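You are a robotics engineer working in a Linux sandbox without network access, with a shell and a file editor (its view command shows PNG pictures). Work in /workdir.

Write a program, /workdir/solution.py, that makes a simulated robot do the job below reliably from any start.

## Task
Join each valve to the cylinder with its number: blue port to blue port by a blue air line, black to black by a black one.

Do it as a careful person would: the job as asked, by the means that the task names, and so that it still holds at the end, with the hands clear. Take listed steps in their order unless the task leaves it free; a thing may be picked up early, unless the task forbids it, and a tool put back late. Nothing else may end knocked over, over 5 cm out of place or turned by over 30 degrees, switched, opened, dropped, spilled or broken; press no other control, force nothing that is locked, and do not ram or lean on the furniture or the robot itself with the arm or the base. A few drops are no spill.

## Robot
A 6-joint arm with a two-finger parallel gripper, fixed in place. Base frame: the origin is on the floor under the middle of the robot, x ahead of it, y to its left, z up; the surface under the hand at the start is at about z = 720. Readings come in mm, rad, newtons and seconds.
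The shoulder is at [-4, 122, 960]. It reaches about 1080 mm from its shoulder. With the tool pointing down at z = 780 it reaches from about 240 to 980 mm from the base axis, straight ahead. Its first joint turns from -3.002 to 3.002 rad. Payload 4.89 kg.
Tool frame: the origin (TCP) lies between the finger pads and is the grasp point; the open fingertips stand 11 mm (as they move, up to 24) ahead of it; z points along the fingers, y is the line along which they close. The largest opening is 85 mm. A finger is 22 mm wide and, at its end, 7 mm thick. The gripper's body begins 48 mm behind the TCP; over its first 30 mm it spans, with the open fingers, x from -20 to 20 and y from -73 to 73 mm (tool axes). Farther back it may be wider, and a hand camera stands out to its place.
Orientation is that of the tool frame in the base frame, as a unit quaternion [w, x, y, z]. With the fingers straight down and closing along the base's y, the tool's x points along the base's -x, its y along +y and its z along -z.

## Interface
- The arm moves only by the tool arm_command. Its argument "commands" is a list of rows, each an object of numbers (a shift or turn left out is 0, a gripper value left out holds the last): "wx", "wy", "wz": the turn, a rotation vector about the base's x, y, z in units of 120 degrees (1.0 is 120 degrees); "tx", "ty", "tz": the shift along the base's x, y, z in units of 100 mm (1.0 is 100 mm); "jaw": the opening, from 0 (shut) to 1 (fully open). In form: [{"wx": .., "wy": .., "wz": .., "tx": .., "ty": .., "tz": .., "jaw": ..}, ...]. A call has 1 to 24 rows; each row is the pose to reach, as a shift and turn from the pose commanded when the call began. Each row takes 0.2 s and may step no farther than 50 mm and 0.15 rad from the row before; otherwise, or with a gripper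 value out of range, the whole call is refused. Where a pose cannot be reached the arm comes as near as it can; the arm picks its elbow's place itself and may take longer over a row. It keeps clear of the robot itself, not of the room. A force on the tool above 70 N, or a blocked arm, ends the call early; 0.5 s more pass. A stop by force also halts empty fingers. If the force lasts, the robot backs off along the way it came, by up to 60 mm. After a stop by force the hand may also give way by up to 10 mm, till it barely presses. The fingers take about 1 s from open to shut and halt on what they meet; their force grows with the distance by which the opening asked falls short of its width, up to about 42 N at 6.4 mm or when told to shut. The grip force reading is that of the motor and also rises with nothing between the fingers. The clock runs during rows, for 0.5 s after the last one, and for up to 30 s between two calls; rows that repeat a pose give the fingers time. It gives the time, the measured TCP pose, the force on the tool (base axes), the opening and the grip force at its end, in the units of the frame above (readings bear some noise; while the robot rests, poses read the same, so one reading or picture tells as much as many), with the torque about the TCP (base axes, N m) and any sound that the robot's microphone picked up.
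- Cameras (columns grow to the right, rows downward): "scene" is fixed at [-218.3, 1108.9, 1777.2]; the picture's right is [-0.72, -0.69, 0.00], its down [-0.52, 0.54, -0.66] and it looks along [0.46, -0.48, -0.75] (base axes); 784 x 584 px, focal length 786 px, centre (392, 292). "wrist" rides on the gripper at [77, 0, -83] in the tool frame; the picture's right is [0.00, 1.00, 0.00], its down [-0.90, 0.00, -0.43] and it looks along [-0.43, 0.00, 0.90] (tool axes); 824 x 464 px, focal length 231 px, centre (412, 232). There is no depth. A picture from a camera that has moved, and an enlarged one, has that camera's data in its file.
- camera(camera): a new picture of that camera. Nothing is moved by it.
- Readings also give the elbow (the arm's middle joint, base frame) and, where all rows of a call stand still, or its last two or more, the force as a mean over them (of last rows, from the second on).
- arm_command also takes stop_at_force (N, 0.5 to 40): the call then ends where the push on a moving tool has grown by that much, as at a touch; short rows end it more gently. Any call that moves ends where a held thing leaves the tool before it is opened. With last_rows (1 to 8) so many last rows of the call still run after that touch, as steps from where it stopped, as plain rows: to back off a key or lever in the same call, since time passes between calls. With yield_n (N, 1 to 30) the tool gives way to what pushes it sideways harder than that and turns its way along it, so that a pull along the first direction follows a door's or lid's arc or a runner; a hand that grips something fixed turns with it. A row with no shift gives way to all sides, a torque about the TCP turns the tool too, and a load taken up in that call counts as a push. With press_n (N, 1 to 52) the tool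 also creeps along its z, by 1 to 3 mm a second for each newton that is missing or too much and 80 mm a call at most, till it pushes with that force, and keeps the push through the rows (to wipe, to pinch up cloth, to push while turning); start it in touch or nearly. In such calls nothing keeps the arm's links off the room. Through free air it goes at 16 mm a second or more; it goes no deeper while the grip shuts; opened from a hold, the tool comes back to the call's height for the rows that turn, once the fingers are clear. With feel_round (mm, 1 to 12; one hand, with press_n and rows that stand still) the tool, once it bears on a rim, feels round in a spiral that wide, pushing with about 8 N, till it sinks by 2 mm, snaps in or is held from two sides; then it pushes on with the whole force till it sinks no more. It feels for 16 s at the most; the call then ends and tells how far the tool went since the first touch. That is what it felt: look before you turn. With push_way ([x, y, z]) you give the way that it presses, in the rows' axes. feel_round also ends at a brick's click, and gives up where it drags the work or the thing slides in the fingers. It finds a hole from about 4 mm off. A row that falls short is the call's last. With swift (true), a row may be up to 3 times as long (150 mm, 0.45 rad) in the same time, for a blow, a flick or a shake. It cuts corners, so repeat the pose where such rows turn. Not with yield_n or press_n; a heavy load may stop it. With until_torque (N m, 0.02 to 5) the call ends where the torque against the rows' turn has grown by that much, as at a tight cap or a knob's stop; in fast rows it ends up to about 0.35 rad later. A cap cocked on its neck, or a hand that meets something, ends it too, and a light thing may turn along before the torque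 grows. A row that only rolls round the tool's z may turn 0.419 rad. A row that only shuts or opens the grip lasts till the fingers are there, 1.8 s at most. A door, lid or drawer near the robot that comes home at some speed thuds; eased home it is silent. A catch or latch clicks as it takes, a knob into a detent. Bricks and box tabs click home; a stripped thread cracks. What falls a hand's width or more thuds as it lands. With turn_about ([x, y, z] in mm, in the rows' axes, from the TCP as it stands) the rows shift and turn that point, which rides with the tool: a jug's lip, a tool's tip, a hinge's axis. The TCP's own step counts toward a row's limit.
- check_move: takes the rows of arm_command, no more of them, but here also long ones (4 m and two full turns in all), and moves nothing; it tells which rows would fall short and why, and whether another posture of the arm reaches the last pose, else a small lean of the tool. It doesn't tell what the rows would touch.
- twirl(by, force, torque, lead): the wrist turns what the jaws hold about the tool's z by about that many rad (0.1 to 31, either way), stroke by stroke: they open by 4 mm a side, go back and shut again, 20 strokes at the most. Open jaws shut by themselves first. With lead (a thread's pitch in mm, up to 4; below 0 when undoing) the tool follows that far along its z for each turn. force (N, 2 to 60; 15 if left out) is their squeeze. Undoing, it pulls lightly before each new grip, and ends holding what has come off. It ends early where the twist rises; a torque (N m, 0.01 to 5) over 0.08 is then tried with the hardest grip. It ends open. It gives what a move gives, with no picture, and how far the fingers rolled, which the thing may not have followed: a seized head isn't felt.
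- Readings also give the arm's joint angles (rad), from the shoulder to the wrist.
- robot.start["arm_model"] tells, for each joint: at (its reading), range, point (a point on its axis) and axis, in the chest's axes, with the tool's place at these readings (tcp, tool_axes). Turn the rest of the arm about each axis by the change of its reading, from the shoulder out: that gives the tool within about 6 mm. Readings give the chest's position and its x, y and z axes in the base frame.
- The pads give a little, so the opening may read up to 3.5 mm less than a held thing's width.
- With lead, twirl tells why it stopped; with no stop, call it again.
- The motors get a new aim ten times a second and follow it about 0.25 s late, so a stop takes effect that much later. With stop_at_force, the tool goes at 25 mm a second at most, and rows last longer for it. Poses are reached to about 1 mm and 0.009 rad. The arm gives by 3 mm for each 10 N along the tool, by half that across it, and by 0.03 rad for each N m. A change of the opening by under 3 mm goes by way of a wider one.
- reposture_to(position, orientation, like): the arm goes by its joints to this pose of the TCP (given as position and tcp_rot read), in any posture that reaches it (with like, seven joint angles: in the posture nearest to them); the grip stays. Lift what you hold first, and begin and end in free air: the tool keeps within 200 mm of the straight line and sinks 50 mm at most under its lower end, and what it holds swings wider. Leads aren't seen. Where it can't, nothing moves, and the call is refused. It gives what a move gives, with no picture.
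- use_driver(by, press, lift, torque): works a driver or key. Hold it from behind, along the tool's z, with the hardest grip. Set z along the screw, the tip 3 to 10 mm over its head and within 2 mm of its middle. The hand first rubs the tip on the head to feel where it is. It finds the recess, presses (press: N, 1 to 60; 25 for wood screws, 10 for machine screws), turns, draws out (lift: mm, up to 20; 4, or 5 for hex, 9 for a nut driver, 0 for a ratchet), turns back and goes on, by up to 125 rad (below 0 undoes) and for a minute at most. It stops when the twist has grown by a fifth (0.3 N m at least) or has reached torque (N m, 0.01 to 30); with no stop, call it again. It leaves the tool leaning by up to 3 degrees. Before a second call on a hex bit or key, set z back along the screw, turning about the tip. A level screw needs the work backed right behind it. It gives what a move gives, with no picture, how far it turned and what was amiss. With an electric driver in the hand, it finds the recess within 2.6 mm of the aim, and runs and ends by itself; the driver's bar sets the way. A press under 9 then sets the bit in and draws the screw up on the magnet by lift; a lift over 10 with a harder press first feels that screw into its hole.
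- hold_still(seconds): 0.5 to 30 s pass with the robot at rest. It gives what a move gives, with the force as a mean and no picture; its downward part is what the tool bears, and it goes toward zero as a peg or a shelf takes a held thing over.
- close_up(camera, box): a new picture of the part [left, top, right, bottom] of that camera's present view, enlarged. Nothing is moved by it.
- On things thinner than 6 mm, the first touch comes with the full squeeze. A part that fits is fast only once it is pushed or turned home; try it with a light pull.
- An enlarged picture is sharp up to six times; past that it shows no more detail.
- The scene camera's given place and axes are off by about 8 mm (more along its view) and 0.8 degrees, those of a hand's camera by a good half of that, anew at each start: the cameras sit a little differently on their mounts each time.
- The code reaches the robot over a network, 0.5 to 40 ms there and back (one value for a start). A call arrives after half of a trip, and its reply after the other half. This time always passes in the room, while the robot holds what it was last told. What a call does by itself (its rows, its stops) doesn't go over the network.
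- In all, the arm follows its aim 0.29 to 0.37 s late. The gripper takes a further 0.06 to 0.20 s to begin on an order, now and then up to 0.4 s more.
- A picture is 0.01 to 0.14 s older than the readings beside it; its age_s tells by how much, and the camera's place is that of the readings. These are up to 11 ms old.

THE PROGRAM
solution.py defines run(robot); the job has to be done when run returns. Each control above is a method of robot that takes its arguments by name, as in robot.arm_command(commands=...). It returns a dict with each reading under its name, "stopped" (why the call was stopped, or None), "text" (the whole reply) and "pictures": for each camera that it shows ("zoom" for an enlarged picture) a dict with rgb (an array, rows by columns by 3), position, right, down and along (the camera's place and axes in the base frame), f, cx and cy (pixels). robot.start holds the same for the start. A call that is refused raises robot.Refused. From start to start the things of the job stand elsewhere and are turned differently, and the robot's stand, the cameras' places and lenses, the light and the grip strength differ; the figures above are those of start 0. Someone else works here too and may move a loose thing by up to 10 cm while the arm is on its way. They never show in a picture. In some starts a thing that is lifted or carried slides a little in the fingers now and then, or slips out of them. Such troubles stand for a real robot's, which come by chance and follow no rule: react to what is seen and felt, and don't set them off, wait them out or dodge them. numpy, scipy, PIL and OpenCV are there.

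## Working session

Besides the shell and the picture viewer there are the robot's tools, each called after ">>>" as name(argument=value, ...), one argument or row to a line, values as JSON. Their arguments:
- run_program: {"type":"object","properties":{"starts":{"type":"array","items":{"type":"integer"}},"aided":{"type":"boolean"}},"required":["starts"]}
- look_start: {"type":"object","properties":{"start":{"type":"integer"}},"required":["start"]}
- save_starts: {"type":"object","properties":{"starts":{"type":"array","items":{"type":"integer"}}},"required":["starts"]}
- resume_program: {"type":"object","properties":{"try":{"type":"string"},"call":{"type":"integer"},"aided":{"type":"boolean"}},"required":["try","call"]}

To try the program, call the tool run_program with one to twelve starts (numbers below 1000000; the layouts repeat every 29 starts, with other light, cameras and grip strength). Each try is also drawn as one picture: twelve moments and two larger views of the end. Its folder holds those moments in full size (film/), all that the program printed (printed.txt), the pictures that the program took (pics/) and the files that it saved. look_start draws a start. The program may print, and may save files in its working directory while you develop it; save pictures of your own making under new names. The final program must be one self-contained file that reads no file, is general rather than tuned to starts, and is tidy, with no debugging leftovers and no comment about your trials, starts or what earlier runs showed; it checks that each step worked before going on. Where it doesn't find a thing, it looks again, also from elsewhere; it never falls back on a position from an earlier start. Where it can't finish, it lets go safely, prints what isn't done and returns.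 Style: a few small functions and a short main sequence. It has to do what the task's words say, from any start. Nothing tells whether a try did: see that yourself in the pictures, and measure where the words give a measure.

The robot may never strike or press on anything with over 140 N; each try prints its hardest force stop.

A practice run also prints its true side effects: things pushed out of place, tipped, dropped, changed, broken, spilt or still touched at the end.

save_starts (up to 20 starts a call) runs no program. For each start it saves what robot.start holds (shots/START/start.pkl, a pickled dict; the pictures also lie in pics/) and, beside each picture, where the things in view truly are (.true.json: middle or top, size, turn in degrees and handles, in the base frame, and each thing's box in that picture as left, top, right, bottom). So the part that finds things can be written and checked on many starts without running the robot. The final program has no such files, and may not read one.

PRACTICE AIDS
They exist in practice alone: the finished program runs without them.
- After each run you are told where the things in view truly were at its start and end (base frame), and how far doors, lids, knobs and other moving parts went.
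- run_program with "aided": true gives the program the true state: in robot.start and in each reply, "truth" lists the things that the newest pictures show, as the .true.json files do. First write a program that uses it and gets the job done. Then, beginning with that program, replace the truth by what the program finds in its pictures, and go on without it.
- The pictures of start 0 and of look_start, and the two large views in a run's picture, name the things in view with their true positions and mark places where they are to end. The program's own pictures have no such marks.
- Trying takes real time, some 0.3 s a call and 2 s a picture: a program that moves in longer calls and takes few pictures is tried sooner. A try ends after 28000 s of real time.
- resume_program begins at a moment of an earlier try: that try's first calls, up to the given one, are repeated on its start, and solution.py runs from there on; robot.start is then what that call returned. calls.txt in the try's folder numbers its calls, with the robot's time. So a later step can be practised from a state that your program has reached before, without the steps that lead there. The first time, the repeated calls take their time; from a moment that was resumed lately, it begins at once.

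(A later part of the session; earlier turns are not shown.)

```bash
cd /workdir && ls && cat build.sh && wc -l src/* dev/hooks.py solution.py && cat src/a_base.py src/b_ports.py
```

```text
__pycache__
build.sh
dev
pics
runs
shots
solution.py
src
start0
#!/bin/sh
cd /workdir; python3 - "$@" <<'P'
import glob,sys
parts=[open(f).read().strip('\n') for f in sorted(glob.glob('src/*.py'))]
open('solution.py','w').write('\n\n\n'.join(parts)+'\n'+''.join(open(f).read() for f in sys.argv[1:]))
P
python3 -m py_compile solution.py && wc -l solution.py
   332 src/a_base.py
   194 src/b_ports.py
   163 src/c_see.py
   144 src/d_hose.py
    61 src/e_pile.py
    60 src/e_web.py
   222 src/f_plan.py
   213 src/g_act.py
   218 src/h_main.py
    58 dev/hooks.py
  1677 solution.py
  3342 total
"""Join each valve to the cylinder with its number, with one blue and one black air line.

The couplings lie flat and the ports face up. So a coupling is taken with the hand leaning over
its hose, swung upright and felt into its port. Lengths are in mm, angles in rad, forces in N.
"""
import collections
import contextlib
import functools
import itertools
from dataclasses import dataclass, field, replace

import cv2
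import numpy as np
from scipy import ndimage, optimize
from scipy.spatial import cKDTree
from scipy.spatial.transform import Rotation

X, Y, UP = np.eye(3)
DEG = np.pi / 180
COLOURS = ("blue", "black")

TABLE = 720.0
PORT_HEIGHT = 46.0              # over the table, roughly; each port is measured
PORT_GAP = 40.0                 # from a blue port to the black one beside it
LABEL_GAP, LABEL_DROP = 29.0, 9.0   # from a blue port to its number, sideways and down

# A coupling along its axis, from the middle of its body towards the stem.
CONE_END, BODY_REAR, BAND_REAR, BAND_FRONT, BODY_FRONT, STEM_END = -22.0, -12.0, 7.0, 10.0, 12.0, 24.0
BODY_RADIUS, STEM_RADIUS, HOSE_RADIUS = 7.0, 3.0, 2.0
SEAT = 12.0                     # a seated coupling's middle over its port

CAMERA_IN_TOOL = np.array([77.0, 0.0, -83.0])
CLEAR_VIEW = [206, 24, 618, 256]    # the part of the hand camera's picture above the fingers
JAW_SPAN = 85.0


class Trouble(Exception):
    """A step did not work out."""


# ---------------------------------------------------------------- geometry

def unit(v):
    return v / np.linalg.norm(v, axis=-1, keepdims=True)


def heading(angle):
    """The level unit vector at this angle from the base's x."""
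    return np.stack([np.cos(angle), np.sin(angle), np.zeros_like(angle)], axis=-1)


def bearing(v):
    return np.arctan2(v[..., 1], v[..., 0])


def wrap(angle):
    return (angle + np.pi) % (2 * np.pi) - np.pi


def at_height(point, z):
    return np.array([point[0], point[1], z])


def attitude(yaw, tilt, roll=0.0):
    """Tool axes with the camera on the side `yaw` and the fingers swung to that side by `tilt`."""
    return Rotation.from_euler("ZXY", [yaw, roll, -tilt]).as_matrix() * [1, -1, -1]


@dataclass
class Pose:
    position: np.ndarray
    axes: np.ndarray

    @classmethod
    def placing(cls, local, point, axes):
        """The pose with these axes that has the tool's point `local` at `point`."""
        return cls(point - axes @ local, axes)

    def world(self, local):
        return self.position + local @ self.axes.T

    def local(self, point):
        return (point - self.position) @ self.axes

    def shifted(self, by):
        return Pose(self.position + by, self.axes)

    def raised(self, z):
        """This pose, at that height or higher."""
        return self.shifted(UP * max(0.0, z - self.position[2]))

    def angles(self):
        """Yaw, tilt and roll, as `attitude` takes them."""
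        yaw, roll, tilt = Rotation.from_matrix(self.axes * [1, -1, -1]).as_euler("ZXY")
        return np.array([yaw, -tilt, roll])


@dataclass
class Grid:
    """A rectangle of points in space, used to redraw pictures at true scale."""
    origin: np.ndarray
    across: np.ndarray
    down: np.ndarray
    size: tuple
    scale: float

    @classmethod
    def around(cls, centre, across, down, size, scale):
        return cls(centre - (across * size[0] + down * size[1]) / 2, across, down, size, scale)

    @property
    def shape(self):
        return int(self.size[1] * self.scale) + 1, int(self.size[0] * self.scale) + 1

    def point(self, row, column):
        return self.origin + (np.multiply.outer(column, self.across) + np.multiply.outer(row, self.down)) / self.scale

    def points(self):
        return self.point(*np.indices(self.shape))

    def cell(self, points):
        """Rows and columns of these points."""
        offset = (points - self.origin) * self.scale
        return np.array([offset @ self.down, offset @ self.across])

    def read(self, image, points, order=1):
        return ndimage.map_coordinates(image, self.cell(points), order=order, mode="nearest")


# ---------------------------------------------------------------- pictures

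@dataclass
class Picture:
    rgb: np.ndarray
    camera: Pose
    focal: float
    centre: np.ndarray

    @classmethod
    def of(cls, data):
        axes = np.column_stack([data["right"], data["down"], data["along"]])
        camera = Pose(np.array(data["position"], float), Rotation.from_matrix(axes).as_matrix())
        return cls(np.asarray(data["rgb"], np.float32), camera, data["f"], np.array([data["cx"], data["cy"]]))

    def corrected(self, error):
        """This picture with its camera shifted and turned by `error`, in the camera's axes."""
        turn = Rotation.from_rotvec(error[3:]).as_matrix()
        return replace(self, camera=Pose(self.camera.world(error[:3]), self.camera.axes @ turn))

    def project(self, points):
        local = self.camera.local(points)
        return self.centre + self.focal * local[..., :2] / np.maximum(local[..., 2:], 1e-3)

    def sees(self, points):
        pixels = self.project(points)
        return ((pixels > 1) & (pixels < np.array(self.rgb.shape[1::-1]) - 1)).all(axis=-1)

    def sample(self, points, image=None):
        """The picture, or an image derived from it, where it shows these points."""
        image = self.rgb if image is None else image
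        pixels = np.clip(self.project(points) - 0.5, -1e4, 1e4).astype(np.float32)
        sheet = pixels.reshape(-1, pixels.shape[-2], 2)
        values = cv2.remap(image, sheet, None, cv2.INTER_LINEAR, borderMode=cv2.BORDER_REPLICATE)
        return values.reshape(pixels.shape[:-1] + image.shape[2:])


def blueness(rgb):
    return np.clip((rgb[..., 2] - rgb[..., 0]) / (rgb[..., 2] + 30), 0, 0.5) * 2


def annulus(inner, outer, reach, scale):
    """A filter that averages over a ring."""
    steps = int(reach * scale)
    radius = np.hypot(*np.mgrid[-steps:steps + 1, -steps:steps + 1]) / scale
    ring = ((radius >= inner) & (radius <= outer)).astype(np.float32)
    return ring / ring.sum()


def peaks(score, spacing, least, most):
    """Rows and columns of the highest local maxima, best first."""
    found = np.argwhere((score == ndimage.maximum_filter(score, spacing)) & (score > least))
    return found[np.argsort(-score[tuple(found.T)])[:most]]


# ---------------------------------------------------------------- the arm

class Kinematics:
    """Which poses the arm reaches in its present posture."""

    def __init__(self, start):
        model = start["arm_model"]
        points, axes = np.array(model["point"]), np.array(model["axis"])
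        span = lambda a, b, axis: np.linalg.norm(np.cross(b - a, axis))
        self.foot = points[0] + start["chest position"]
        self.stretch = span(points[1], points[3], axes[1]) + span(points[3], points[4], axes[1])
        self.offset = (points[5] - points[0]) @ axes[1]
        self.wrist_link = (points[6] - points[5]) @ -axes[5]
        self.hand_length = (np.array(model["tcp"]) - points[5]) @ axes[6]

    def solve(self, pose):
        """The first joint's angle, the last one's, and the two ends of the link between the wrist's bends."""
        wrist = pose.position - self.hand_length * pose.axes[:, 2]
        out = wrist - self.foot
        swing = bearing(out) - np.arcsin(min(1.0, self.offset / np.hypot(out[0], out[1])))
        link = unit(np.cross(pose.axes[:, 2], heading(swing + np.pi / 2)))
        spin = np.arctan2(-link @ pose.axes[:, 1], -link @ pose.axes[:, 0])
        return swing, spin, wrist, wrist - self.wrist_link * link

    def overreach(self, pose):
        swing, _, _, bend = self.solve(pose)
        return np.hypot((bend - self.foot) @ heading(swing), bend[2] - self.foot[2]) - (self.stretch - 14)

    def reaches(self, pose):
        swing, spin, _, bend = self.solve(pose)
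        sideways = abs(pose.axes[:, 2] @ heading(swing + np.pi / 2))
        return -560 < self.overreach(pose) < 0 and abs(spin) < 2.93 and sideways < 0.92 and bend[2] > TABLE + 130

    def drawn_in(self, pose):
        """The pose, brought towards the robot if it is too far out."""
        for _ in range(3):
            pose = pose.shifted(-max(0.0, self.overreach(pose) - 6) * heading(bearing(pose.position)))
        return pose

    def angles(self, pose):
        """The pose's angles, with the yaw counted so that no turn passes the last joint's stop."""
        swing = self.solve(pose)[0]
        yaw, tilt, roll = pose.angles()
        return np.array([swing + (yaw - swing) % (2 * np.pi), tilt, roll])

    def path(self, start, goal, step):
        """Poses from start to goal, `step` apart at most."""
        first, last = self.angles(start), self.angles(goal)
        turn = np.abs(last - first).sum()
        count = int(max(np.linalg.norm(goal.position - start.position) / step, turn / min(0.14, step / 60))) + 1
        while True:
            shares = np.arange(1, count + 1)[:, None] / count
            places = zip(start.position + shares * (goal.position - start.position), first + shares * (last - first))
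            poses = [self.drawn_in(Pose(position, attitude(*angles))) for position, angles in places]
            if np.linalg.norm(np.diff([pose.position for pose in [self.drawn_in(start), *poses]], axis=0), axis=1).max() < 47:
                return poses
            count += 2


class Arm:
    """Moves the hand and takes the hand camera's pictures."""

    def __init__(self, robot):
        self.robot = robot
        self.reading = robot.start
        self.kinematics = Kinematics(robot.start)
        self.camera_error = np.zeros(6)
        self.full_view = Picture.of(robot.start["pictures"]["wrist"])
        self.mount = Pose(self.pose.local(self.full_view.camera.position), self.pose.axes.T @ self.full_view.camera.axes)

    @property
    def pose(self):
        w, x, y, z = self.reading["tcp_rot"]
        return Pose(np.array(self.reading["position"], float), Rotation.from_quat([x, y, z, w]).as_matrix())

    @property
    def force(self):
        return np.array(self.reading.get("mean force", self.reading["contact_force"]))

    @property
    def opening(self):
        return self.reading["gripper_width"]

    def command(self, rows, **options):
        self.reading = self.robot.arm_command(commands=rows, **options)
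        return not self.reading["stopped"]

    def move(self, *goals, step=45.0, jaw=None, settle=1, **options):
        """Go through these poses; False if the move was stopped on its way."""
        poses = []
        for goal in goals:
            poses += self.kinematics.path(poses[-1] if poses else self.pose, goal, step)
        poses += poses[-1:] * settle
        base = self.pose
        for first in range(0, len(poses), 24):
            part = poses[first:first + 24]
            if not self.command([self.row(base, pose, jaw) for pose in part], **options):
                return False
            base = part[-1]
        return True

    @staticmethod
    def row(base, pose, jaw):
        shift = (pose.position - base.position) / 100
        turn = Rotation.from_matrix(pose.axes @ base.axes.T).as_rotvec() / (120 * DEG)
        row = dict(zip(("tx", "ty", "tz", "wx", "wy", "wz"), map(float, [*shift, *turn])))
        return row if jaw is None else dict(row, jaw=jaw / JAW_SPAN)

    def set_jaw(self, opening):
        self.command([{"jaw": opening / JAW_SPAN}] * 2)

    def zoom(self, box):
        self.reading = dict(self.reading, **self.robot.close_up(camera="wrist", box=[int(edge) for edge in box]))
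        return Picture.of(self.reading["pictures"]["zoom"]).corrected(self.camera_error)

    def look_at(self, points, margin):
        """An enlarged picture of these points and `margin` mm around them."""
        pose = self.pose
        view = replace(self.full_view, camera=Pose(pose.world(self.mount.position), pose.axes @ self.mount.axes))
        view = view.corrected(self.camera_error)
        points = np.reshape(points, (-1, 3))
        pixels = view.project(points)
        border = margin * view.focal / view.camera.local(points)[:, 2:]
        low, high = (pixels - border).min(axis=0), (pixels + border).max(axis=0)
        frame = np.array(view.rgb.shape[1::-1])
        size = frame * np.clip(((high - low) / frame).max(), 1 / 6, 1)
        corner = np.clip((low + high - size) / 2, 0, frame - size)
        return self.zoom([*corner, *corner + size])

    def viewpoint(self, target, distance, yaw, tilt):
        """A pose in reach from which the camera sees the target, above the fingers, or None."""
        sight = unit(np.array([-0.13, 0.0, 1.0]))
        for lean in np.arange(0, 50, 5) * DEG:
            inward = Rotation.from_rotvec(lean * heading(bearing(target) - np.pi / 2)).as_matrix()
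            pose = Pose.placing(CAMERA_IN_TOOL + sight * distance, target, inward @ attitude(yaw, tilt))
            if self.kinematics.reaches(pose):
                return pose
        return None

    def tour(self, stations, subject=None, margin=0.0):
        """Pictures of the subject's points, or of all that is in clear view, from each viewpoint in reach."""
        pictures = []
        for pose in filter(None, itertools.starmap(self.viewpoint, stations)):
            if self.move(pose, jaw=JAW_SPAN, settle=0 if subject is None else 1):
                pictures.append(self.zoom(CLEAR_VIEW) if subject is None else self.look_at(subject, margin))
        return pictures


# ---------------------------------------------------------------- ports and their numbers

# Yaw and tilt in degrees, distance, and how far to the side of the ports the camera aims.
CALIBRATION_VIEWS = [(0, -15, 400, 0), (0, 0, 300, 220), (90, 0, 300, 200), (90, 25, 260, -100),
                     (0, 18, 240, 0), (-90, 25, 260, 100), (-90, 0, 300, -200), (0, 0, 300, -220)]


@dataclass
class Bench:
    """The ports, by block (0 valves, 1 cylinders), colour and place in the row."""
    ports: np.ndarray
    partner: np.ndarray = None      # for each valve, the cylinder with its number
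    plugged: set = field(default_factory=set)   # (block, colour, place) of the ports that have a coupling
    bare: list = None               # pictures from before any line was plugged in
    web: np.ndarray = field(default_factory=lambda: np.zeros((0, 3)))   # points in the plugged hoses

    def mate(self, key):
        """The port that is to be joined to this one."""
        block, colour, place = key
        return 1 - block, colour, int(np.argsort(self.partner)[place] if block else self.partner[place])

    def roof(self, points):
        """The height up to which things may stand under these points."""
        beyond = (self.ports[0, 0].mean(axis=0) - points) @ self.across
        return np.select([beyond < -55, beyond < 90], [TABLE + 15, self.ports[0, ..., 2].max()], self.ports[..., 2].max())

    def relief(self, points):
        """The height of the blocks over the table if they reach to these points, or else inf."""
        ports = self.ports.reshape(-1, 3)
        distance, nearest = cKDTree(ports[:, :2]).query(points[..., :2])
        in_line = np.abs((points - ports[nearest]) @ self.along) < 22
        return np.where(distance > 85, np.inf, np.where(in_line, ports[nearest, 2] - TABLE, 24.0))

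    @property
    def centre(self):
        return self.ports.mean(axis=(0, 1, 2))

    @property
    def along(self):
        return unit((self.ports[:, :, -1] - self.ports[:, :, 0]).mean(axis=(0, 1)) * [1, 1, 0])

    @property
    def across(self):
        return np.cross(UP, self.along)


def find_rows(picture):
    """Two parallel rows of four blue rings, the closer-set one first, or None."""
    grid = Grid.around(UP * (TABLE + PORT_HEIGHT), X, Y, (2200, 2200), 1.0)
    points = grid.points()
    blue = picture.sample(points, blueness(picture.rgb)) * picture.sees(points)
    score = cv2.filter2D(blue, -1, annulus(4.5, 8, 20, 1) - annulus(0, 3, 20, 1) / 2 - annulus(13, 19, 20, 1))
    cells = peaks(score, 15, 0.12, 60)
    rings, strength = grid.point(*cells.T), score[tuple(cells.T)]
    rows = []
    for first, last in itertools.combinations(rings, 2):
        misses = np.linalg.norm(np.linspace(first, last, 4)[:, None] - rings, axis=2)
        if 35 < np.linalg.norm(last - first) / 3 < 90 and misses.min(axis=1).max() < 4:
            members = misses.argmin(axis=1)
            rows.append((strength[members].sum(), rings[members]))
    rows.sort(key=lambda row: -row[0])
    for (_, one), (_, other) in itertools.combinations(rows, 2):
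        way, gap = unit(one[3] - one[0]), other.mean(axis=0) - one.mean(axis=0)
        if abs(unit(other[3] - other[0]) @ way) > 0.97 and abs(gap @ way) < 80 and 100 < np.linalg.norm(gap) < 260:
            way = way * np.sign(np.cross(one.mean(axis=0), way)[2])
            pair = [row[np.argsort(row @ way)] for row in (one, other)]
            return np.array(sorted(pair, key=lambda row: np.linalg.norm(row[3] - row[0])))
    return None


def search_rows(arm):
    """The blue ports, roughly: from the first pictures, or else by looking around."""
    for data in arm.robot.start["pictures"].values():
        rows = find_rows(Picture.of(data))
        if rows is not None:
            return rows
    ahead = bearing(arm.pose.position)
    for way in ahead + np.array([0, 20, -20, 40, -40, 60, -60]) * DEG:
        for rows in map(find_rows, arm.tour([(680 * heading(way) + UP * TABLE, 450, way + np.pi, 0.0)])):
            if rows is not None:
                return rows
    raise Trouble("the valves and cylinders were not found")


def find_ring(picture, guess, colour, reach):
    """The middle of a port near the guess and level with it, or None."""
    grid = Grid.around(guess, X, Y, (2 * reach + 24, 2 * reach + 24), 3.0)
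    rgb = picture.sample(grid.points())
    collar = blueness(rgb) if colour == "blue" else -np.log(rgb.mean(axis=2) + 20)
    pattern = annulus(4.6, 8.2, 12, 3) - (annulus(3.2, 4.2, 12, 3) + annulus(9.5, 12, 12, 3)) / 2
    match = cv2.matchTemplate(collar, pattern, cv2.TM_CCOEFF_NORMED)
    centre = grid.point(*np.array(np.unravel_index(match.argmax(), match.shape)) + pattern.shape[0] // 2)
    ways, radii = heading(np.arange(48) * np.pi / 24), np.arange(3.0, 6.0, 0.05)
    terms = np.column_stack([ways[:, :2], np.ones(len(ways))])
    red = np.ascontiguousarray(picture.rgb[..., 0])
    for _ in range(4):
        profile = picture.sample(centre + ways[:, None] * radii[:, None], red)
        fall = np.clip(-ndimage.gaussian_filter1d(profile, 3, order=1), 1e-3, None) ** 3
        edge = fall @ radii / fall.sum(axis=1)
        fit = np.linalg.lstsq(terms, edge, rcond=None)[0]
        centre = centre + [fit[0], fit[1], 0]
    is_round = np.std(edge - terms @ fit) < 0.2 and 3.8 < fit[2] < 4.9
    return centre if is_round and picture.sees(centre + ways * 6).all() else None


def sightings(pictures, guesses, colour, reach):
    """(picture, port, pixel) for every port that a picture shows clearly."""
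    found = []
    for (i, picture), (k, guess) in itertools.product(enumerate(pictures), enumerate(guesses)):
        centre = find_ring(picture, guess, colour, reach)
        if centre is not None:
            found.append((i, k, picture.project(centre)))
    return found


def adjust(pictures, seen, guesses):
    """The camera's mounting error and the ports' places that best explain the sightings."""
    def misses(unknown):
        ports = unknown[6:].reshape(-1, 3)
        pixels = [picture.corrected(unknown[:6]).project(ports) for picture in pictures]
        return np.concatenate([unknown[:3] / 40, unknown[3:6] * 15, (ports - guesses).ravel() / 200,
                               *[pixels[i][k] - pixel for i, k, pixel in seen]])

    start = np.concatenate([np.zeros(6), guesses.ravel()])
    best = optimize.least_squares(misses, start, loss="soft_l1", f_scale=0.4, x_scale="jac").x
    return best[:6], best[6:].reshape(-1, 3)


def black_beside(pictures, row):
    """Where the black ports of a row of blue ones should be: on its darker side."""
    side = np.cross(UP, unit(row[3] - row[0])) * PORT_GAP
    collar = 6.3 * heading(np.arange(12) * np.pi / 6)
    shade = lambda ports: np.median([picture.sample(ports[:, None] + collar) for picture in pictures])
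    return min(row + side, row - side, key=shade)


def digit(picture, blue, black):
    """The number beside a pair of ports, cut out and brought to a standard size, or None."""
    down = unit((blue - black) * [1, 1, 0])
    grid = Grid.around(blue + down * LABEL_GAP - UP * LABEL_DROP, np.cross(UP, down), down, (30, 30), 4.0)
    if not picture.sees(grid.points()).all():
        return None
    grey = picture.sample(grid.points()).mean(axis=2)
    middle = grey[24:-24, 24:-24]
    marks, count = ndimage.label(grey < (np.percentile(middle, 3) + np.percentile(middle, 85)) / 2)
    sizes = np.bincount(marks.ravel(), minlength=count + 1)
    sizes[np.unique([0, *marks[[0, -1]].ravel(), *marks[:, [0, -1]].ravel()])] = 0
    rows, columns = np.nonzero(marks == sizes.argmax())
    if not sizes.any() or not 11 < np.ptp(rows) / grid.scale < 19:
        return None
    mark = (marks == sizes.argmax()).astype(np.float32)
    height = int(np.ptp(rows)) + 1
    mark = cv2.getRectSubPix(mark, (height, height), ((columns.min() + columns.max()) / 2, (rows.min() + rows.max()) / 2))
    mark = cv2.GaussianBlur(cv2.resize(mark, (24, 24), interpolation=cv2.INTER_AREA), (0, 0), 0.8)
    return unit((mark - mark.mean()).ravel())


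def match_numbers(pictures, ports):
    """For each valve the cylinder whose number looks the same, or None if that isn't plain."""
    digits = np.zeros((2, 4, 24 * 24))
    for block, place in np.ndindex(2, 4):
        views = [digit(picture, *ports[block, :, place]) for picture in pictures]
        views = [view for view in views if view is not None]
        if not views:
            return None
        digits[block, place] = unit(np.median(views, axis=0))
    likeness = digits[0] @ digits[1].T
    partner = likeness.argmax(axis=1)
    return partner if len(set(partner)) == 4 and likeness.max(axis=1).min() > 0.8 else None


def measure_bench(arm):
    """Look at the blocks from several sides; this also calibrates the hand camera."""
    rows = search_rows(arm)
    facing = bearing(rows[0, 3] - rows[0, 0]) + np.pi / 2
    closer = map(find_rows, arm.tour([(rows.mean(axis=(0, 1)), 330, facing, 10 * DEG)], rows, 60))
    blue = next((found for found in closer if found is not None), rows).reshape(-1, 3)
    pictures = []
    for ahead in facing + np.array([0, 20, -20]) * DEG:
        pictures += arm.tour([(blue.mean(axis=0) + aside * heading(ahead + (yaw + 90) * DEG), distance, ahead + yaw * DEG, tilt * DEG)
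                              for yaw, tilt, distance, aside in CALIBRATION_VIEWS], blue, 40)
        error, blue = adjust(pictures, sightings(pictures, blue, "blue", 16), blue)
        true = [picture.corrected(error) for picture in pictures]
        black = np.concatenate([black_beside(true, row) for row in blue.reshape(2, 4, 3)])
        seen = sightings(true, blue, "blue", 3) + [(i, k + 8, at) for i, k, at in sightings(true, black, "black", 3)]
        error, ports = adjust(pictures, seen, np.concatenate([blue, black]))
        ports = ports.reshape(2, 2, 4, 3).swapaxes(0, 1)
        partner = match_numbers(true, ports)
        if partner is not None and np.bincount([k for _, k, _ in seen], minlength=16).min() >= 2:
            arm.camera_error, arm.table = error, table_colour(pictures)
            return Bench(ports, partner)
    raise Trouble("the ports or their numbers could not be made out")
```

```bash
cd /workdir && cat src/h_main.py dev/hooks.py
```

```text
# ---------------------------------------------------------------- the job

TRIES = 8       # with one line, before the others get their turn


class Job:
    """Plugs the lines in, one end after the other. A line is known by its valve's port."""

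    def __init__(self, arm, bench):
        self.arm, self.bench = arm, bench
        self.pile = None        # the last survey, for as long as it should hold
        self.load = None        # the held coupling, its colour, the table's map and where the line's other end is
        self.picks = []         # where couplings were reached for
        self.rests = []         # where the present line's loose end was let down
        self.tries = collections.Counter()      # by line, or by port and remedy
        self.setbacks = 0       # how often a step has failed since a line was last finished
        scene = Picture.of(arm.robot.start["pictures"]["scene"])
        areas = [Grid.around(at_height(bench.centre + side * 330 * bench.along, TABLE), bench.along, bench.across,
                             (340, 440), 1.0).points() for side in (1, -1)]
        blue = [np.mean((scene.sample(area, blueness(scene.rgb)) > 0.5) & scene.sees(area)) for area in areas]
        self.outward = np.outer([1, -1] if blue[0] > blue[1] else [-1, 1], bench.along)

    def open_ports(self, valve):
        return [key for key in (valve, self.bench.mate(valve)) if key not in self.bench.plugged]

    def count(self, colour, open_ports):
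        """How many lines of this colour have so many ends in no port."""
        return sum(len(self.open_ports((0, colour, place))) == open_ports for place in range(4))

    def unfinished(self):
        """The lines still to be done: a begun one first, then black before blue, and those far from their pile first."""
        valves = [(0, colour, place) for colour in (0, 1) for place in range(4) if self.open_ports((0, colour, place))]
        return sorted(valves, key=lambda key: (self.tries[key] // TRIES, len(self.open_ports(key)), -key[1],
                                               self.bench.ports[key] @ self.outward[key[1]]))

    def failures(self, coupling):
        return sum(np.linalg.norm(coupling.centre - place) < 10 for place in self.picks)

    def inspect(self):
        """Map the plugged hoses, and see to every port that doesn't look as it should."""
        arm, bench = self.arm, self.bench
        pictures = photograph_bench(arm, bench)
        bench.bare = bench.bare or pictures
        bench.web = read_web(pictures, bench)
        views = [prepared(pictures, colour, arm.table) for colour in COLOURS]
        for key in np.ndindex(2, 2, 4):
            height = standing(views[key[1]], bench, key)
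            expected = height is not None and height < 3 if key in bench.plugged else height is None
            if not expected and self.tries[key, "reseat"] < 2:
                self.tries[key, "reseat"] += 1
                self.reseat(key, height or 0.0)
                return self.inspect()

    def reseat(self, key, height):
        """Feel whether a coupling stands in this port, and if so, make it fast."""
        arm, bench = self.arm, self.bench
        port, other = bench.ports[key], bench.ports[bench.mate(key)]
        log('reseat', key, height)
        held = grip_plugged(arm, bench, key, height, other)
        bench.plugged.discard(key)
        if held is not None:
            push_home(arm, held, port, 1)
            if carry(arm, arm.pose.shifted(25 * UP), step=3, limit=4.0):
                plug(arm, bench, held, key, other)
            bench.plugged.add(key)
        withdraw(arm)

    def uncover(self, key):
        """Lift away hoses that lie so low over a port that a coupling would pin them down."""
        for _ in range(3):
            radius, height = (11, 24) if self.tries[key, "plug"] else (8.5, 17)
            cover = column(self.bench.web, self.bench.ports[key], radius, 0, height)
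            if len(cover) < 8:
                return
            turn = self.tries[key, "lift"]
            self.tries[key, "lift"] += 1
            log('uncover', key, len(cover), cover.mean(axis=0) - self.bench.ports[key])
            lift_hose(self.arm, pinch_pose(self.arm, self.bench, key, cover), 90 * min(turn, 1) * heading(2.4 * turn))
            self.inspect()

    def survey(self, colour):
        """The views of a pile and what they show. After each setback it is seen from other places."""
        shift = 50 * min(self.setbacks, 1) * heading(2.4 * self.setbacks)
        views = prepared(photograph_pile(self.arm, self.bench, self.outward[colour], shift), COLOURS[colour], self.arm.table)
        return views, read_pile(views, self.bench, self.outward[colour])

    def pick(self, pile, grip, colour, tether=None):
        """Take a coupling so that it can be plugged in."""
        self.picks.append(grip.coupling.centre)
        log('take', round(grip.slant / DEG), round(grip.skew / DEG), grip.gap, grip.direct, grip.cost)
        held = take(self.arm, grip, colour)
        if not (grip.direct and holds_coupling(self.arm)):
            held = take_anew(self.arm, held, staging_grip(self.arm, pile, grip.coupling, held, tether), colour)
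        return held

    def let_go(self):
        """Draw a held line out over open table and put it down there; then take the hand up."""
        load, self.load = self.load, None
        with contextlib.suppress(Trouble):
            if load and self.arm.opening > 9:
                held, colour, pile, other = load
                ahead = Coupling(at_height(other + REACH * self.outward[colour], TABLE), self.outward[colour])
                lay_down(self.arm, held, staging_grip(self.arm, pile, ahead, held, other).coupling, colour)
        withdraw(self.arm)

    def plug(self, pile, held, key, other):
        """Plug in the held coupling, whose line ends at the point `other`."""
        self.load = held, key[1], pile, other
        self.tries[key, "plug"] += 1
        plug(self.arm, self.bench, held, key, other)
        self.load, self.tries[key, "plug"] = None, 0
        withdraw(self.arm)

    def lay_and_plug(self, pile, line, held, key, start=None):
        """Lift the held line free, let its other end down on open table, and plug it in."""
        port, outward = self.bench.ports[key], self.outward[key[1]]
        taken = [point for other in pile.lines if other is not line for point in other.points]
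        rest = resting_place(pile, taken + self.rests, port, outward)
        log('rest', (rest - self.bench.centre) @ np.transpose([self.bench.across, self.bench.along]))
        self.rests.append(rest)
        self.load = held, key[1], pile, rest
        lay_out(self.arm, held, rest + 130 * outward if start is None else start, rest, port)
        self.plug(pile, held, key, rest)

    def first_end(self, key):
        """Plug any line of the port's colour into this port."""
        arm, bench, colour = self.arm, self.bench, key[1]
        pile, self.pile = self.pile or self.survey(colour)[1], None
        all_whole = sum(line.ends[1] is not None for line in pile.lines) >= self.count(colour, 2)
        lane = bench.ports[key] + REACH * self.outward[colour]
        options = []
        for line in pile.lines:
            cost = 8 * min(pile.burden(line), 2) + np.linalg.norm((line.points - lane)[:, :2], axis=1).min() / 40
            for end in line.ends if line.ends[1] else () if all_whole else line.ends[:1]:
                if grip := best_grip(arm, bench, pile, end, key):
                    options.append((cost + grip.cost + 10 * self.failures(end) - 4 * (line.ends[1] is None), grip, line))
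        log('first', [round(float(o[0]), 1) for o in options])
        if not pile.lines and self.setbacks:
            self.outward[colour] *= -1
        if not options:
            raise Trouble("no line was found that can be taken")
        _, grip, line = min(options, key=lambda option: option[0])
        self.lay_and_plug(pile, line, self.pick(pile, grip, colour), key, grip.coupling.centre)

    def loose_end(self, key):
        """The pile, and in it the line that is plugged into this port, or None."""
        arm, bench, colour = self.arm, self.bench, key[1]
        views, pile = self.survey(colour)
        single = [line for line in pile.lines if line.ends[1] is None]
        single = [line for line in single if all(line.ends[0].clarity > other.ends[0].clarity - 0.08 for other in single)]
        whole = [line for line in pile.lines if line.ends[1] is not None]
        if len(single) == self.count(colour, 1) == 1 and len(whole) == self.count(colour, 2) and all(line.lead > 0.06 for line in whole):
            return pile, single[0]
        anchor = seated(bench.ports[key])
        target = anchor.centre + 70 * self.outward[colour] + 30 * UP
        pictures = arm.tour([(target, 380, bearing(bench.across) + yaw * DEG, 12 * DEG) for yaw in (-90, -30, 30, 90)])
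        pile = read_pile(views + prepared(pictures, COLOURS[colour], arm.table), bench, self.outward[colour], [anchor])
        return pile, next((line for line in pile.lines if line.ends[1] is anchor and line.lead > 0.04), None)

    def second_end(self, key):
        """Plug in the line that comes from this port's mate. If its end can't be had, lay the line out anew."""
        arm, bench, colour, mate = self.arm, self.bench, key[1], self.bench.mate(key)
        tether, self.pile = bench.ports[mate], None
        pile, line = self.loose_end(mate)
        grip = line and self.failures(line.ends[0]) < 2 and best_grip(arm, bench, pile, line.ends[0], key)
        log('second', line and (line.ends[0].centre - bench.centre) @ np.transpose([bench.across, bench.along]), line and pile.burden(line), grip and grip.cost)
        if grip and grip.cost + 12 * pile.burden(line) < 7 + 6 * len(self.rests):
            held = self.pick(pile, grip, colour, tether)
            self.load = held, colour, pile, tether
            lead_over(arm, held, tether, bench.ports[key])
            self.plug(pile, held, key, tether)
            others = [other for other in pile.lines if other is not line]
            self.pile = replace(pile, lines=others) if others else None
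        else:
            self.lay_and_plug(pile, line, unplug(arm, bench, mate, tether + self.outward[colour]), mate)

    def join(self, valve):
        """Join a valve's port to its cylinder's, or at least get on with it."""
        self.tries[valve] += 1
        for key in self.open_ports(valve):
            self.uncover(key)
        if len(self.open_ports(valve)) == 2:
            self.first_end(valve)
        for key in self.open_ports(valve) * 2:
            if len(self.open_ports(valve)) == 1:
                self.second_end(key)
        if not self.open_ports(valve):
            self.rests, self.setbacks = [], 0

    def work(self):
        """Go on until an inspection finds all lines in place, or every try is used up."""
        for _ in range(60):
            try:
                self.inspect()
                valves = self.unfinished()
                if not valves or self.tries[valves[0]] >= 2 * TRIES:
                    return
                self.join(valves[0])
            except (Trouble, self.arm.robot.Refused) as trouble:
                log('TROUBLE', trouble)
                print(f"Trying again: {trouble}.")
                self.setbacks += 1
                self.let_go()


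def run(robot):
    arm = Arm(robot)
    try:
        job = Job(arm, measure_bench(arm))
        job.work()
    except (Trouble, robot.Refused) as trouble:
        print(f"The job is not finished: {trouble}.")
        with contextlib.suppress(Trouble, robot.Refused):
            withdraw(arm)
        return
    for _, colour, place in job.unfinished():
        print(f"Not done: the {COLOURS[colour]} line of the valve at place {place + 1} in its row.")
    print("Finished." if job.unfinished() else "All eight lines are joined.")


# ---- development hooks
import pickle, time
np.set_printoptions(precision=1,suppress=True,linewidth=200)
_L=open('log.txt','a'); _S={'n':0}
def log(*a):
    t=_S['arm'].reading.get('time_s',0) if 'arm' in _S else 0
    print(f'{t:.0f}',*[f'{x:.2f}' if isinstance(x,(float,np.floating)) else x for x in a],file=_L,flush=True)
_init=Arm.__init__
def _i(self,robot): _init(self,robot); _S['arm']=self
Arm.__init__=_i
_mb=measure_bench
def measure_bench(arm):
    b=_mb(arm); pickle.dump((b.ports,b.partner,arm.camera_error,arm.table),open('bench.pkl','wb')); return b
def _dump(pics): return [(cv2.imencode('.png',q.rgb.astype(np.uint8))[1],q.camera.position,q.camera.axes,q.focal,q.centre) for q in pics]
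_prep=prepared
def prepared(pictures,colour,*a):
    _S['colour']=colour; return _prep(pictures,colour,*a)
_rp=read_pile
def read_pile(pics,bench,outward,anchors=()):
    t=time.process_time(); p=_rp(pics,bench,outward,anchors); n=_S['n']; _S['n']+=1
    pickle.dump((_dump(pics),_S['colour'],outward,[a.centre for a in anchors],set(bench.plugged)),open(f'sv{n:02d}.pkl','wb'))
    log(f'survey {n} {time.process_time()-t:.0f}s',_S['colour'],' '.join('('+','.join(f'{c.clarity:.2f}' if c else '-' for c in l.ends)+f' {l.score:.2f}/{l.lead:.2f} b{p.burden(l):.1f})' for l in p.lines))
    g=p.grid; P=g.points()+UP*3
    im=mean_seen(np.array([np.where(q.sees(P)[...,None],q.sample(P),np.nan) for q in pics[:6]]))
    im=np.ascontiguousarray(np.clip(im*1.2,0,255).astype(np.uint8)[...,::-1]); im[p.fixed>0]=im[p.fixed>0]*[.8,.8,1]
    for k,l in enumerate(p.lines): cv2.polylines(im,[np.round(g.cell(l.hose)[::-1].T*16).astype(np.int32)],False,[(0,0,255),(0,200,0),(255,0,255),(0,255,255),(255,255,255)][k%5],1,cv2.LINE_AA,4)
    for c in p.couplings: cv2.circle(im,tuple(int(x) for x in g.cell(c.at(24.))[::-1]),3,(0,0,255),1)
    cv2.imwrite(f'sv{n:02d}.jpg',im); return p
_cmd=Arm.command
def _c(self,rows,**o):
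    r=_cmd(self,rows,**o)
    if not r and 'feel_round' not in o: log('stopped',str(self.reading['stopped'])[:90],self.force,self.pose.position)
    return r
Arm.command=_c
_pl=Job.plug
def _p(self,*a):
    arm,bench=self.arm,self.bench
    try: return _pl(self,*a)
    finally:
        c=Picture.of(arm.robot.start['pictures']['scene']).project(bench.centre+UP*40)
        z=arm.robot.close_up(camera='scene',box=[int(max(0,c[0]-170)),int(max(0,c[1]-127)),int(min(784,c[0]+170)),int(min(584,c[1]+127))])
        _S['k']=_S.get('k',0)+1; log('scene',_S['k']); cv2.imwrite(f'sc{_S["k"]:02d}.jpg',z['pictures']['zoom']['rgb'][...,::-1])
Job.plug=_p
def _plan(P,bench,k=2):
    centre=bench.centre; im=np.full((280*k,360*k,3),255,np.uint8); P=P[np.argsort(P[:,2])]
    f=lambda p:(int(180*k+k*(p-centre)@bench.along),int(140*k-k*(p-centre)@bench.across))
    col=cv2.applyColorMap(np.clip((P[:,2]-centre[2]+10)*2.3,0,255).astype(np.uint8)[:,None],cv2.COLORMAP_JET)[:,0] if len(P) else []
    for p,c in zip(P,col): cv2.circle(im,f(p),2,tuple(int(x) for x in c),-1)
    for key in np.ndindex(2,2,4): cv2.circle(im,f(bench.ports[key]),8*k,(0,0,0) if key in bench.plugged else (255,0,255),1)
    return im
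_rw=read_web
def read_web(pics,bench):
    w=_rw(pics,bench); n=_S['w']=_S.get('w',-1)+1
    pickle.dump((_dump(pics),set(bench.plugged)),open(f'web{n:02d}.pkl','wb')); cv2.imwrite(f'web{n:02d}.png',_plan(w,bench))
    log('web',n,len(pics),len(w),{''.join(map(str,k)):c for k in np.ndindex(2,2,4) if k not in bench.plugged and (c:=len(column(w,bench.ports[k],8.5,0,20)))})
    return w
```

```bash
cd /workdir && cat src/g_act.py
```

```text
# ---------------------------------------------------------------- handling

OVER_ALL = TABLE + 260      # the hand passes over the plugged hoses at this height
CARRY = TABLE + 180         # a coupling is carried at this height
DANGLE = TABLE + 440        # held at this height, a line hangs free


def close_view(arm, guess, colour):
    return prepared([arm.look_at(guess.at(np.array([CONE_END, STEM_END])), 16)], COLOURS[colour], arm.table)


def holds_coupling(arm):
    return 11.5 < arm.opening < 15.0


def ease(arm, *goals, limit=5.0, step=10.0):
    """Move slowly; False if more than `limit` newtons stopped the move."""
    return arm.move(*goals, step=step, settle=0, stop_at_force=limit)


def carry(arm, *goals, **options):
    """The same, with a coupling in the fingers."""
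    arrived = ease(arm, *goals, **options)
    if arm.opening < 9:
        raise Trouble("the coupling slipped out of the fingers")
    return arrived


def rise(arm, height):
    """Take the hand straight up. Where a hose holds it back, step aside and try again."""
    for turn in np.array([180, 90, 270, 0, 135, 225]) * DEG:
        if arm.pose.position[2] > height - 2 or ease(arm, arm.pose.raised(height), limit=3.5):
            return
        lower = arm.pose.shifted(-15 * UP).raised(min(arm.pose.position[2], TABLE + 100))
        ease(arm, lower, lower.shifted(70 * heading(lower.angles()[0] + turn)), limit=3.5)
    raise Trouble("the hand is caught in a hose")


def withdraw(arm):
    """Open the fingers and take the hand up."""
    arm.set_jaw(OPENING + 2)
    if arm.pose.position[2] < CARRY:
        ease(arm, arm.pose.shifted(-60 * arm.pose.axes[:, 2]), limit=3.5)
    rise(arm, OVER_ALL)


def check_hold(arm, held, colour):
    """Where the coupling sits in the fingers now. It may have slid along its axis, or swung."""
    pose = arm.pose
    guess, closing = Coupling(pose.world(held.centre), pose.axes @ held.axis), pose.axes[:, 1]
    views = close_view(arm, guess, colour)

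    square = np.cross(guess.axis, closing)

    def fit(start):
        shifts, turns = [3 * start.axis, 0.3 * square, 0.5 * closing], [0.12 * np.cross(start.axis, closing), 0.02 * closing]
        return fit_coupling(views, start, shifts, turns, np.geomspace(1.2, 0.2, 10))

    found = refit(fit, views, guess, closing, 0.0)
    # One picture tells the slant poorly, so a small change of it counts only in part.
    turn = found.axis - guess.axis
    axis = unit(found.axis - 0.6 * np.exp(-(turn @ turn) / 0.04) * turn)
    found = fit_coupling(views, Coupling(found.centre, axis), [axis, 0.3 * closing], [], np.geomspace(0.6, 0.2, 4))
    new = Coupling(pose.local(found.centre), found.axis @ pose.axes, found.clarity)
    log('hold', found.clarity, new.centre - held.centre, slant_of(new) / DEG, new.axis[1] / DEG, new.centre, arm.force)
    return new if found.clarity > 0.31 else replace(held, clarity=0.0)


def shut_on(arm, coupling):
    """Shut the fingers on a coupling; where it then sits in them."""
    arm.set_jaw(0)
    log('grip', arm.opening, arm.force)
    if arm.opening < 11.5:
        raise Trouble("the fingers missed the coupling")
    return Coupling(arm.pose.local(coupling.centre) * [1, 0, 1], unit((coupling.axis @ arm.pose.axes) * [1, 0, 1]))


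def take(arm, grip, colour):
    """Grip a coupling that lies on the table, after a last look at it."""
    arm.move(grip.pose.raised(OVER_ALL), grip.pose.shifted(UP * 42), jaw=grip.opening + 8)
    found = fit_lying(close_view(arm, grip.coupling, colour), grip.coupling, 3.0)
    log('hover', found.clarity, np.linalg.norm(found.centre - grip.coupling.centre))
    if found.clarity < 0.4:
        raise Trouble("the coupling is no longer where it lay")
    grip = replace(grip, coupling=found)
    arm.move(grip.pose.shifted(UP * 22), jaw=grip.opening, settle=0)
    arm.move(grip.pose, step=4, stop_at_force=6.0)
    return shut_on(arm, found)


def lay_down(arm, held, place, colour):
    """Bring the held coupling down onto this place on the table; how it sat in the fingers."""
    def resting(held):
        dip = max(0.0, FLAT - slant_of(held))
        return holding(held, Coupling(place.centre, place.axis * np.cos(dip) - UP * np.sin(dip)), bearing(place.axis))

    height = max(arm.pose.position[2], TABLE + 85)
    if not carry(arm, arm.pose.raised(height), resting(held).raised(height), resting(held).shifted(UP * 25), limit=7.0):
        raise Trouble("the coupling cannot be laid down")
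    held = check_hold(arm, held, colour)
    carry(arm, resting(held).shifted(UP * 25), resting(held).shifted(UP * 0.5), step=5, limit=4.0)
    return held


def take_anew(arm, held, grip, colour):
    """Lay the held coupling down between the fingers and take it again with this lower grip."""
    slants = np.linspace(slant_of(lay_down(arm, held, grip.coupling, colour)), grip.slant, 6)
    arm.set_jaw(18)
    ease(arm, *[replace(grip, slant=slant).pose.shifted(UP) for slant in slants])
    views = close_view(arm, grip.coupling, colour)
    found = refit(lambda start: fit_lying(views, start, 2.0), views, grip.coupling, UP, 4.0)
    log('caged', found.clarity, found.centre - grip.coupling.centre, wrap(bearing(found.axis) - bearing(grip.coupling.axis)) / DEG)
    if found.clarity < 0.4:
        raise Trouble("the coupling did not stay where it was laid")
    skew = wrap(bearing(grip.coupling.axis) - bearing(found.axis))
    arm.move(replace(grip, coupling=found, skew=skew - np.clip(skew, -0.3, 0.3)).pose, step=4, stop_at_force=6.0)
    held = check_hold(arm, shut_on(arm, found), colour)
    if not holds_coupling(arm) or not held.clarity or slant_of(held) > 56 * DEG:
        raise Trouble("the coupling is held askew")
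    return held


def lay_out(arm, held, start, rest, port):
    """Lift the line over `start` until it hangs free, and let its other end down at `rest`."""
    way = unit((port - rest) * [1, 1, 0])
    at = lambda place, z: holding(held, Coupling(at_height(place, z), unit(way - 0.45 * UP)), bearing(way))
    if not (carry(arm, arm.pose.raised(CARRY), at(start, DANGLE), at(rest + 15 * way, DANGLE), limit=7.0, step=15)
            and carry(arm, at(rest + 15 * way, DANGLE - 130))):
        raise Trouble("the line is caught")


def lead_over(arm, held, tether, port):
    """Lift a line's second end high enough for its hose to pass over the other couplings."""
    here = arm.pose.world(held.centre)
    middle = (here + port) / 2
    height = tether[2] + np.sqrt(max(REACH ** 2 - np.sum((middle - tether)[:2] ** 2), 130 ** 2))
    lean = arm.pose.angles()[0]
    if not carry(arm, arm.pose.shifted(UP * 70), holding(held, Coupling(at_height(middle, height), -UP), lean)):
        raise Trouble("the line is caught")


def push_home(arm, held, port, feel):
    """Feel the coupling into the port below it; whether it snapped in at its full depth."""
    arm.command([{}] * 4, press_n=20, feel_round=feel, push_way=[0, 0, -1])
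    gap = arm.pose.world(held.centre) - seated(port).centre
    log('pressed', gap, arm.reading.get('heard'), str(arm.reading['stopped'])[17:50], arm.force)
    return "snap" in arm.reading["text"] and gap[2] < 2.4


def try_port(arm, bench, held, key, approach, feel):
    """Come down beside the port, go over it and press the coupling in; whether that worked, and the hold."""
    port, (lean, offset) = bench.ports[key], approach
    at = lambda offset: holding(held, seated(port + offset), lean)
    top = at(offset + UP * np.clip(np.percentile([*bench.web[:, 2], 0], 99.7) - port[2] + 30, 125, 190))
    if not carry(arm, arm.pose.raised(top.position[2] - 40), top):
        raise Trouble("the line is caught")
    held = check_hold(arm, held, key[1])
    if way_fits(arm, bench, held, key, lean, offset) and carry(arm, at(offset + 100 * UP), at(offset + LEVEL * UP), at(LEVEL * UP)):
        before, held = held, check_hold(arm, held, key[1])
        if abs(slant_of(held) - slant_of(before)) < 10 * DEG and carry(arm, at(LEVEL * UP)) and push_home(arm, held, port, feel):
            return True, held
        carry(arm, arm.pose.raised(at(22 * UP).position[2]), step=4, limit=25.0)
    rise(arm, top.position[2])
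    return False, held


def plug(arm, bench, held, key, trailing):
    """Push the held coupling home in its port. If it won't go in, come from other sides."""
    failed = []
    while len(failed) < 3 and (approach := best_approach(arm, bench, held, key, trailing, failed)):
        log('plug', key, round(wrap(approach[0] - bearing(bench.across)) / DEG), approach[1] @ np.transpose([bench.along, bench.across]))
        done, held = try_port(arm, bench, held, key, approach, 3 + len(failed))
        if done:
            bench.plugged.add(key)
            return
        failed.append(approach)
    raise Trouble("the coupling does not go into its port")


def lift_hose(arm, pose, aside):
    """Pinch a plugged hose and draw it up until it is taut; it then stays standing higher."""
    arm.move(pose.raised(OVER_ALL), jaw=20, settle=0)
    ease(arm, pose, limit=6.0)
    arm.set_jaw(0)
    log('pinch', arm.opening, arm.pose.position - pose.position)
    ease(arm, pose.shifted(35 * UP), pose.shifted(150 * UP + aside), limit=3.5)
    log('lifted', arm.opening, arm.pose.position - pose.position)
    withdraw(arm)


def grip_plugged(arm, bench, key, height, trailing):
    """Grip a coupling that stands this far over its seat; how it sits in the fingers, or None if there is none."""
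    held = replace(in_fingers(FLAT), centre=in_fingers(FLAT).at(2.0))
    approach = best_approach(arm, bench, held, key, trailing)
    if approach is None:
        raise Trouble("the hand does not fit at the port")
    pose = holding(held, seated(bench.ports[key] + height * UP), approach[0])
    back = pose.shifted(-60 * pose.axes[:, 2])
    arm.move(back.raised(OVER_ALL), jaw=OPENING + 4, settle=0)
    if not ease(arm, back, pose, limit=8.0):
        raise Trouble("the hand does not get to the plugged coupling")
    arm.set_jaw(0)
    log('grip', arm.opening, arm.force)
    return held if arm.opening > 11.5 else None


def unplug(arm, bench, key, trailing):
    held = grip_plugged(arm, bench, key, 0.0, trailing)
    if held is None:
        raise Trouble("the fingers missed the plugged coupling")
    bench.plugged.discard(key)
    carry(arm, arm.pose.shifted(UP * 30), step=4, limit=25.0)
    return held
```

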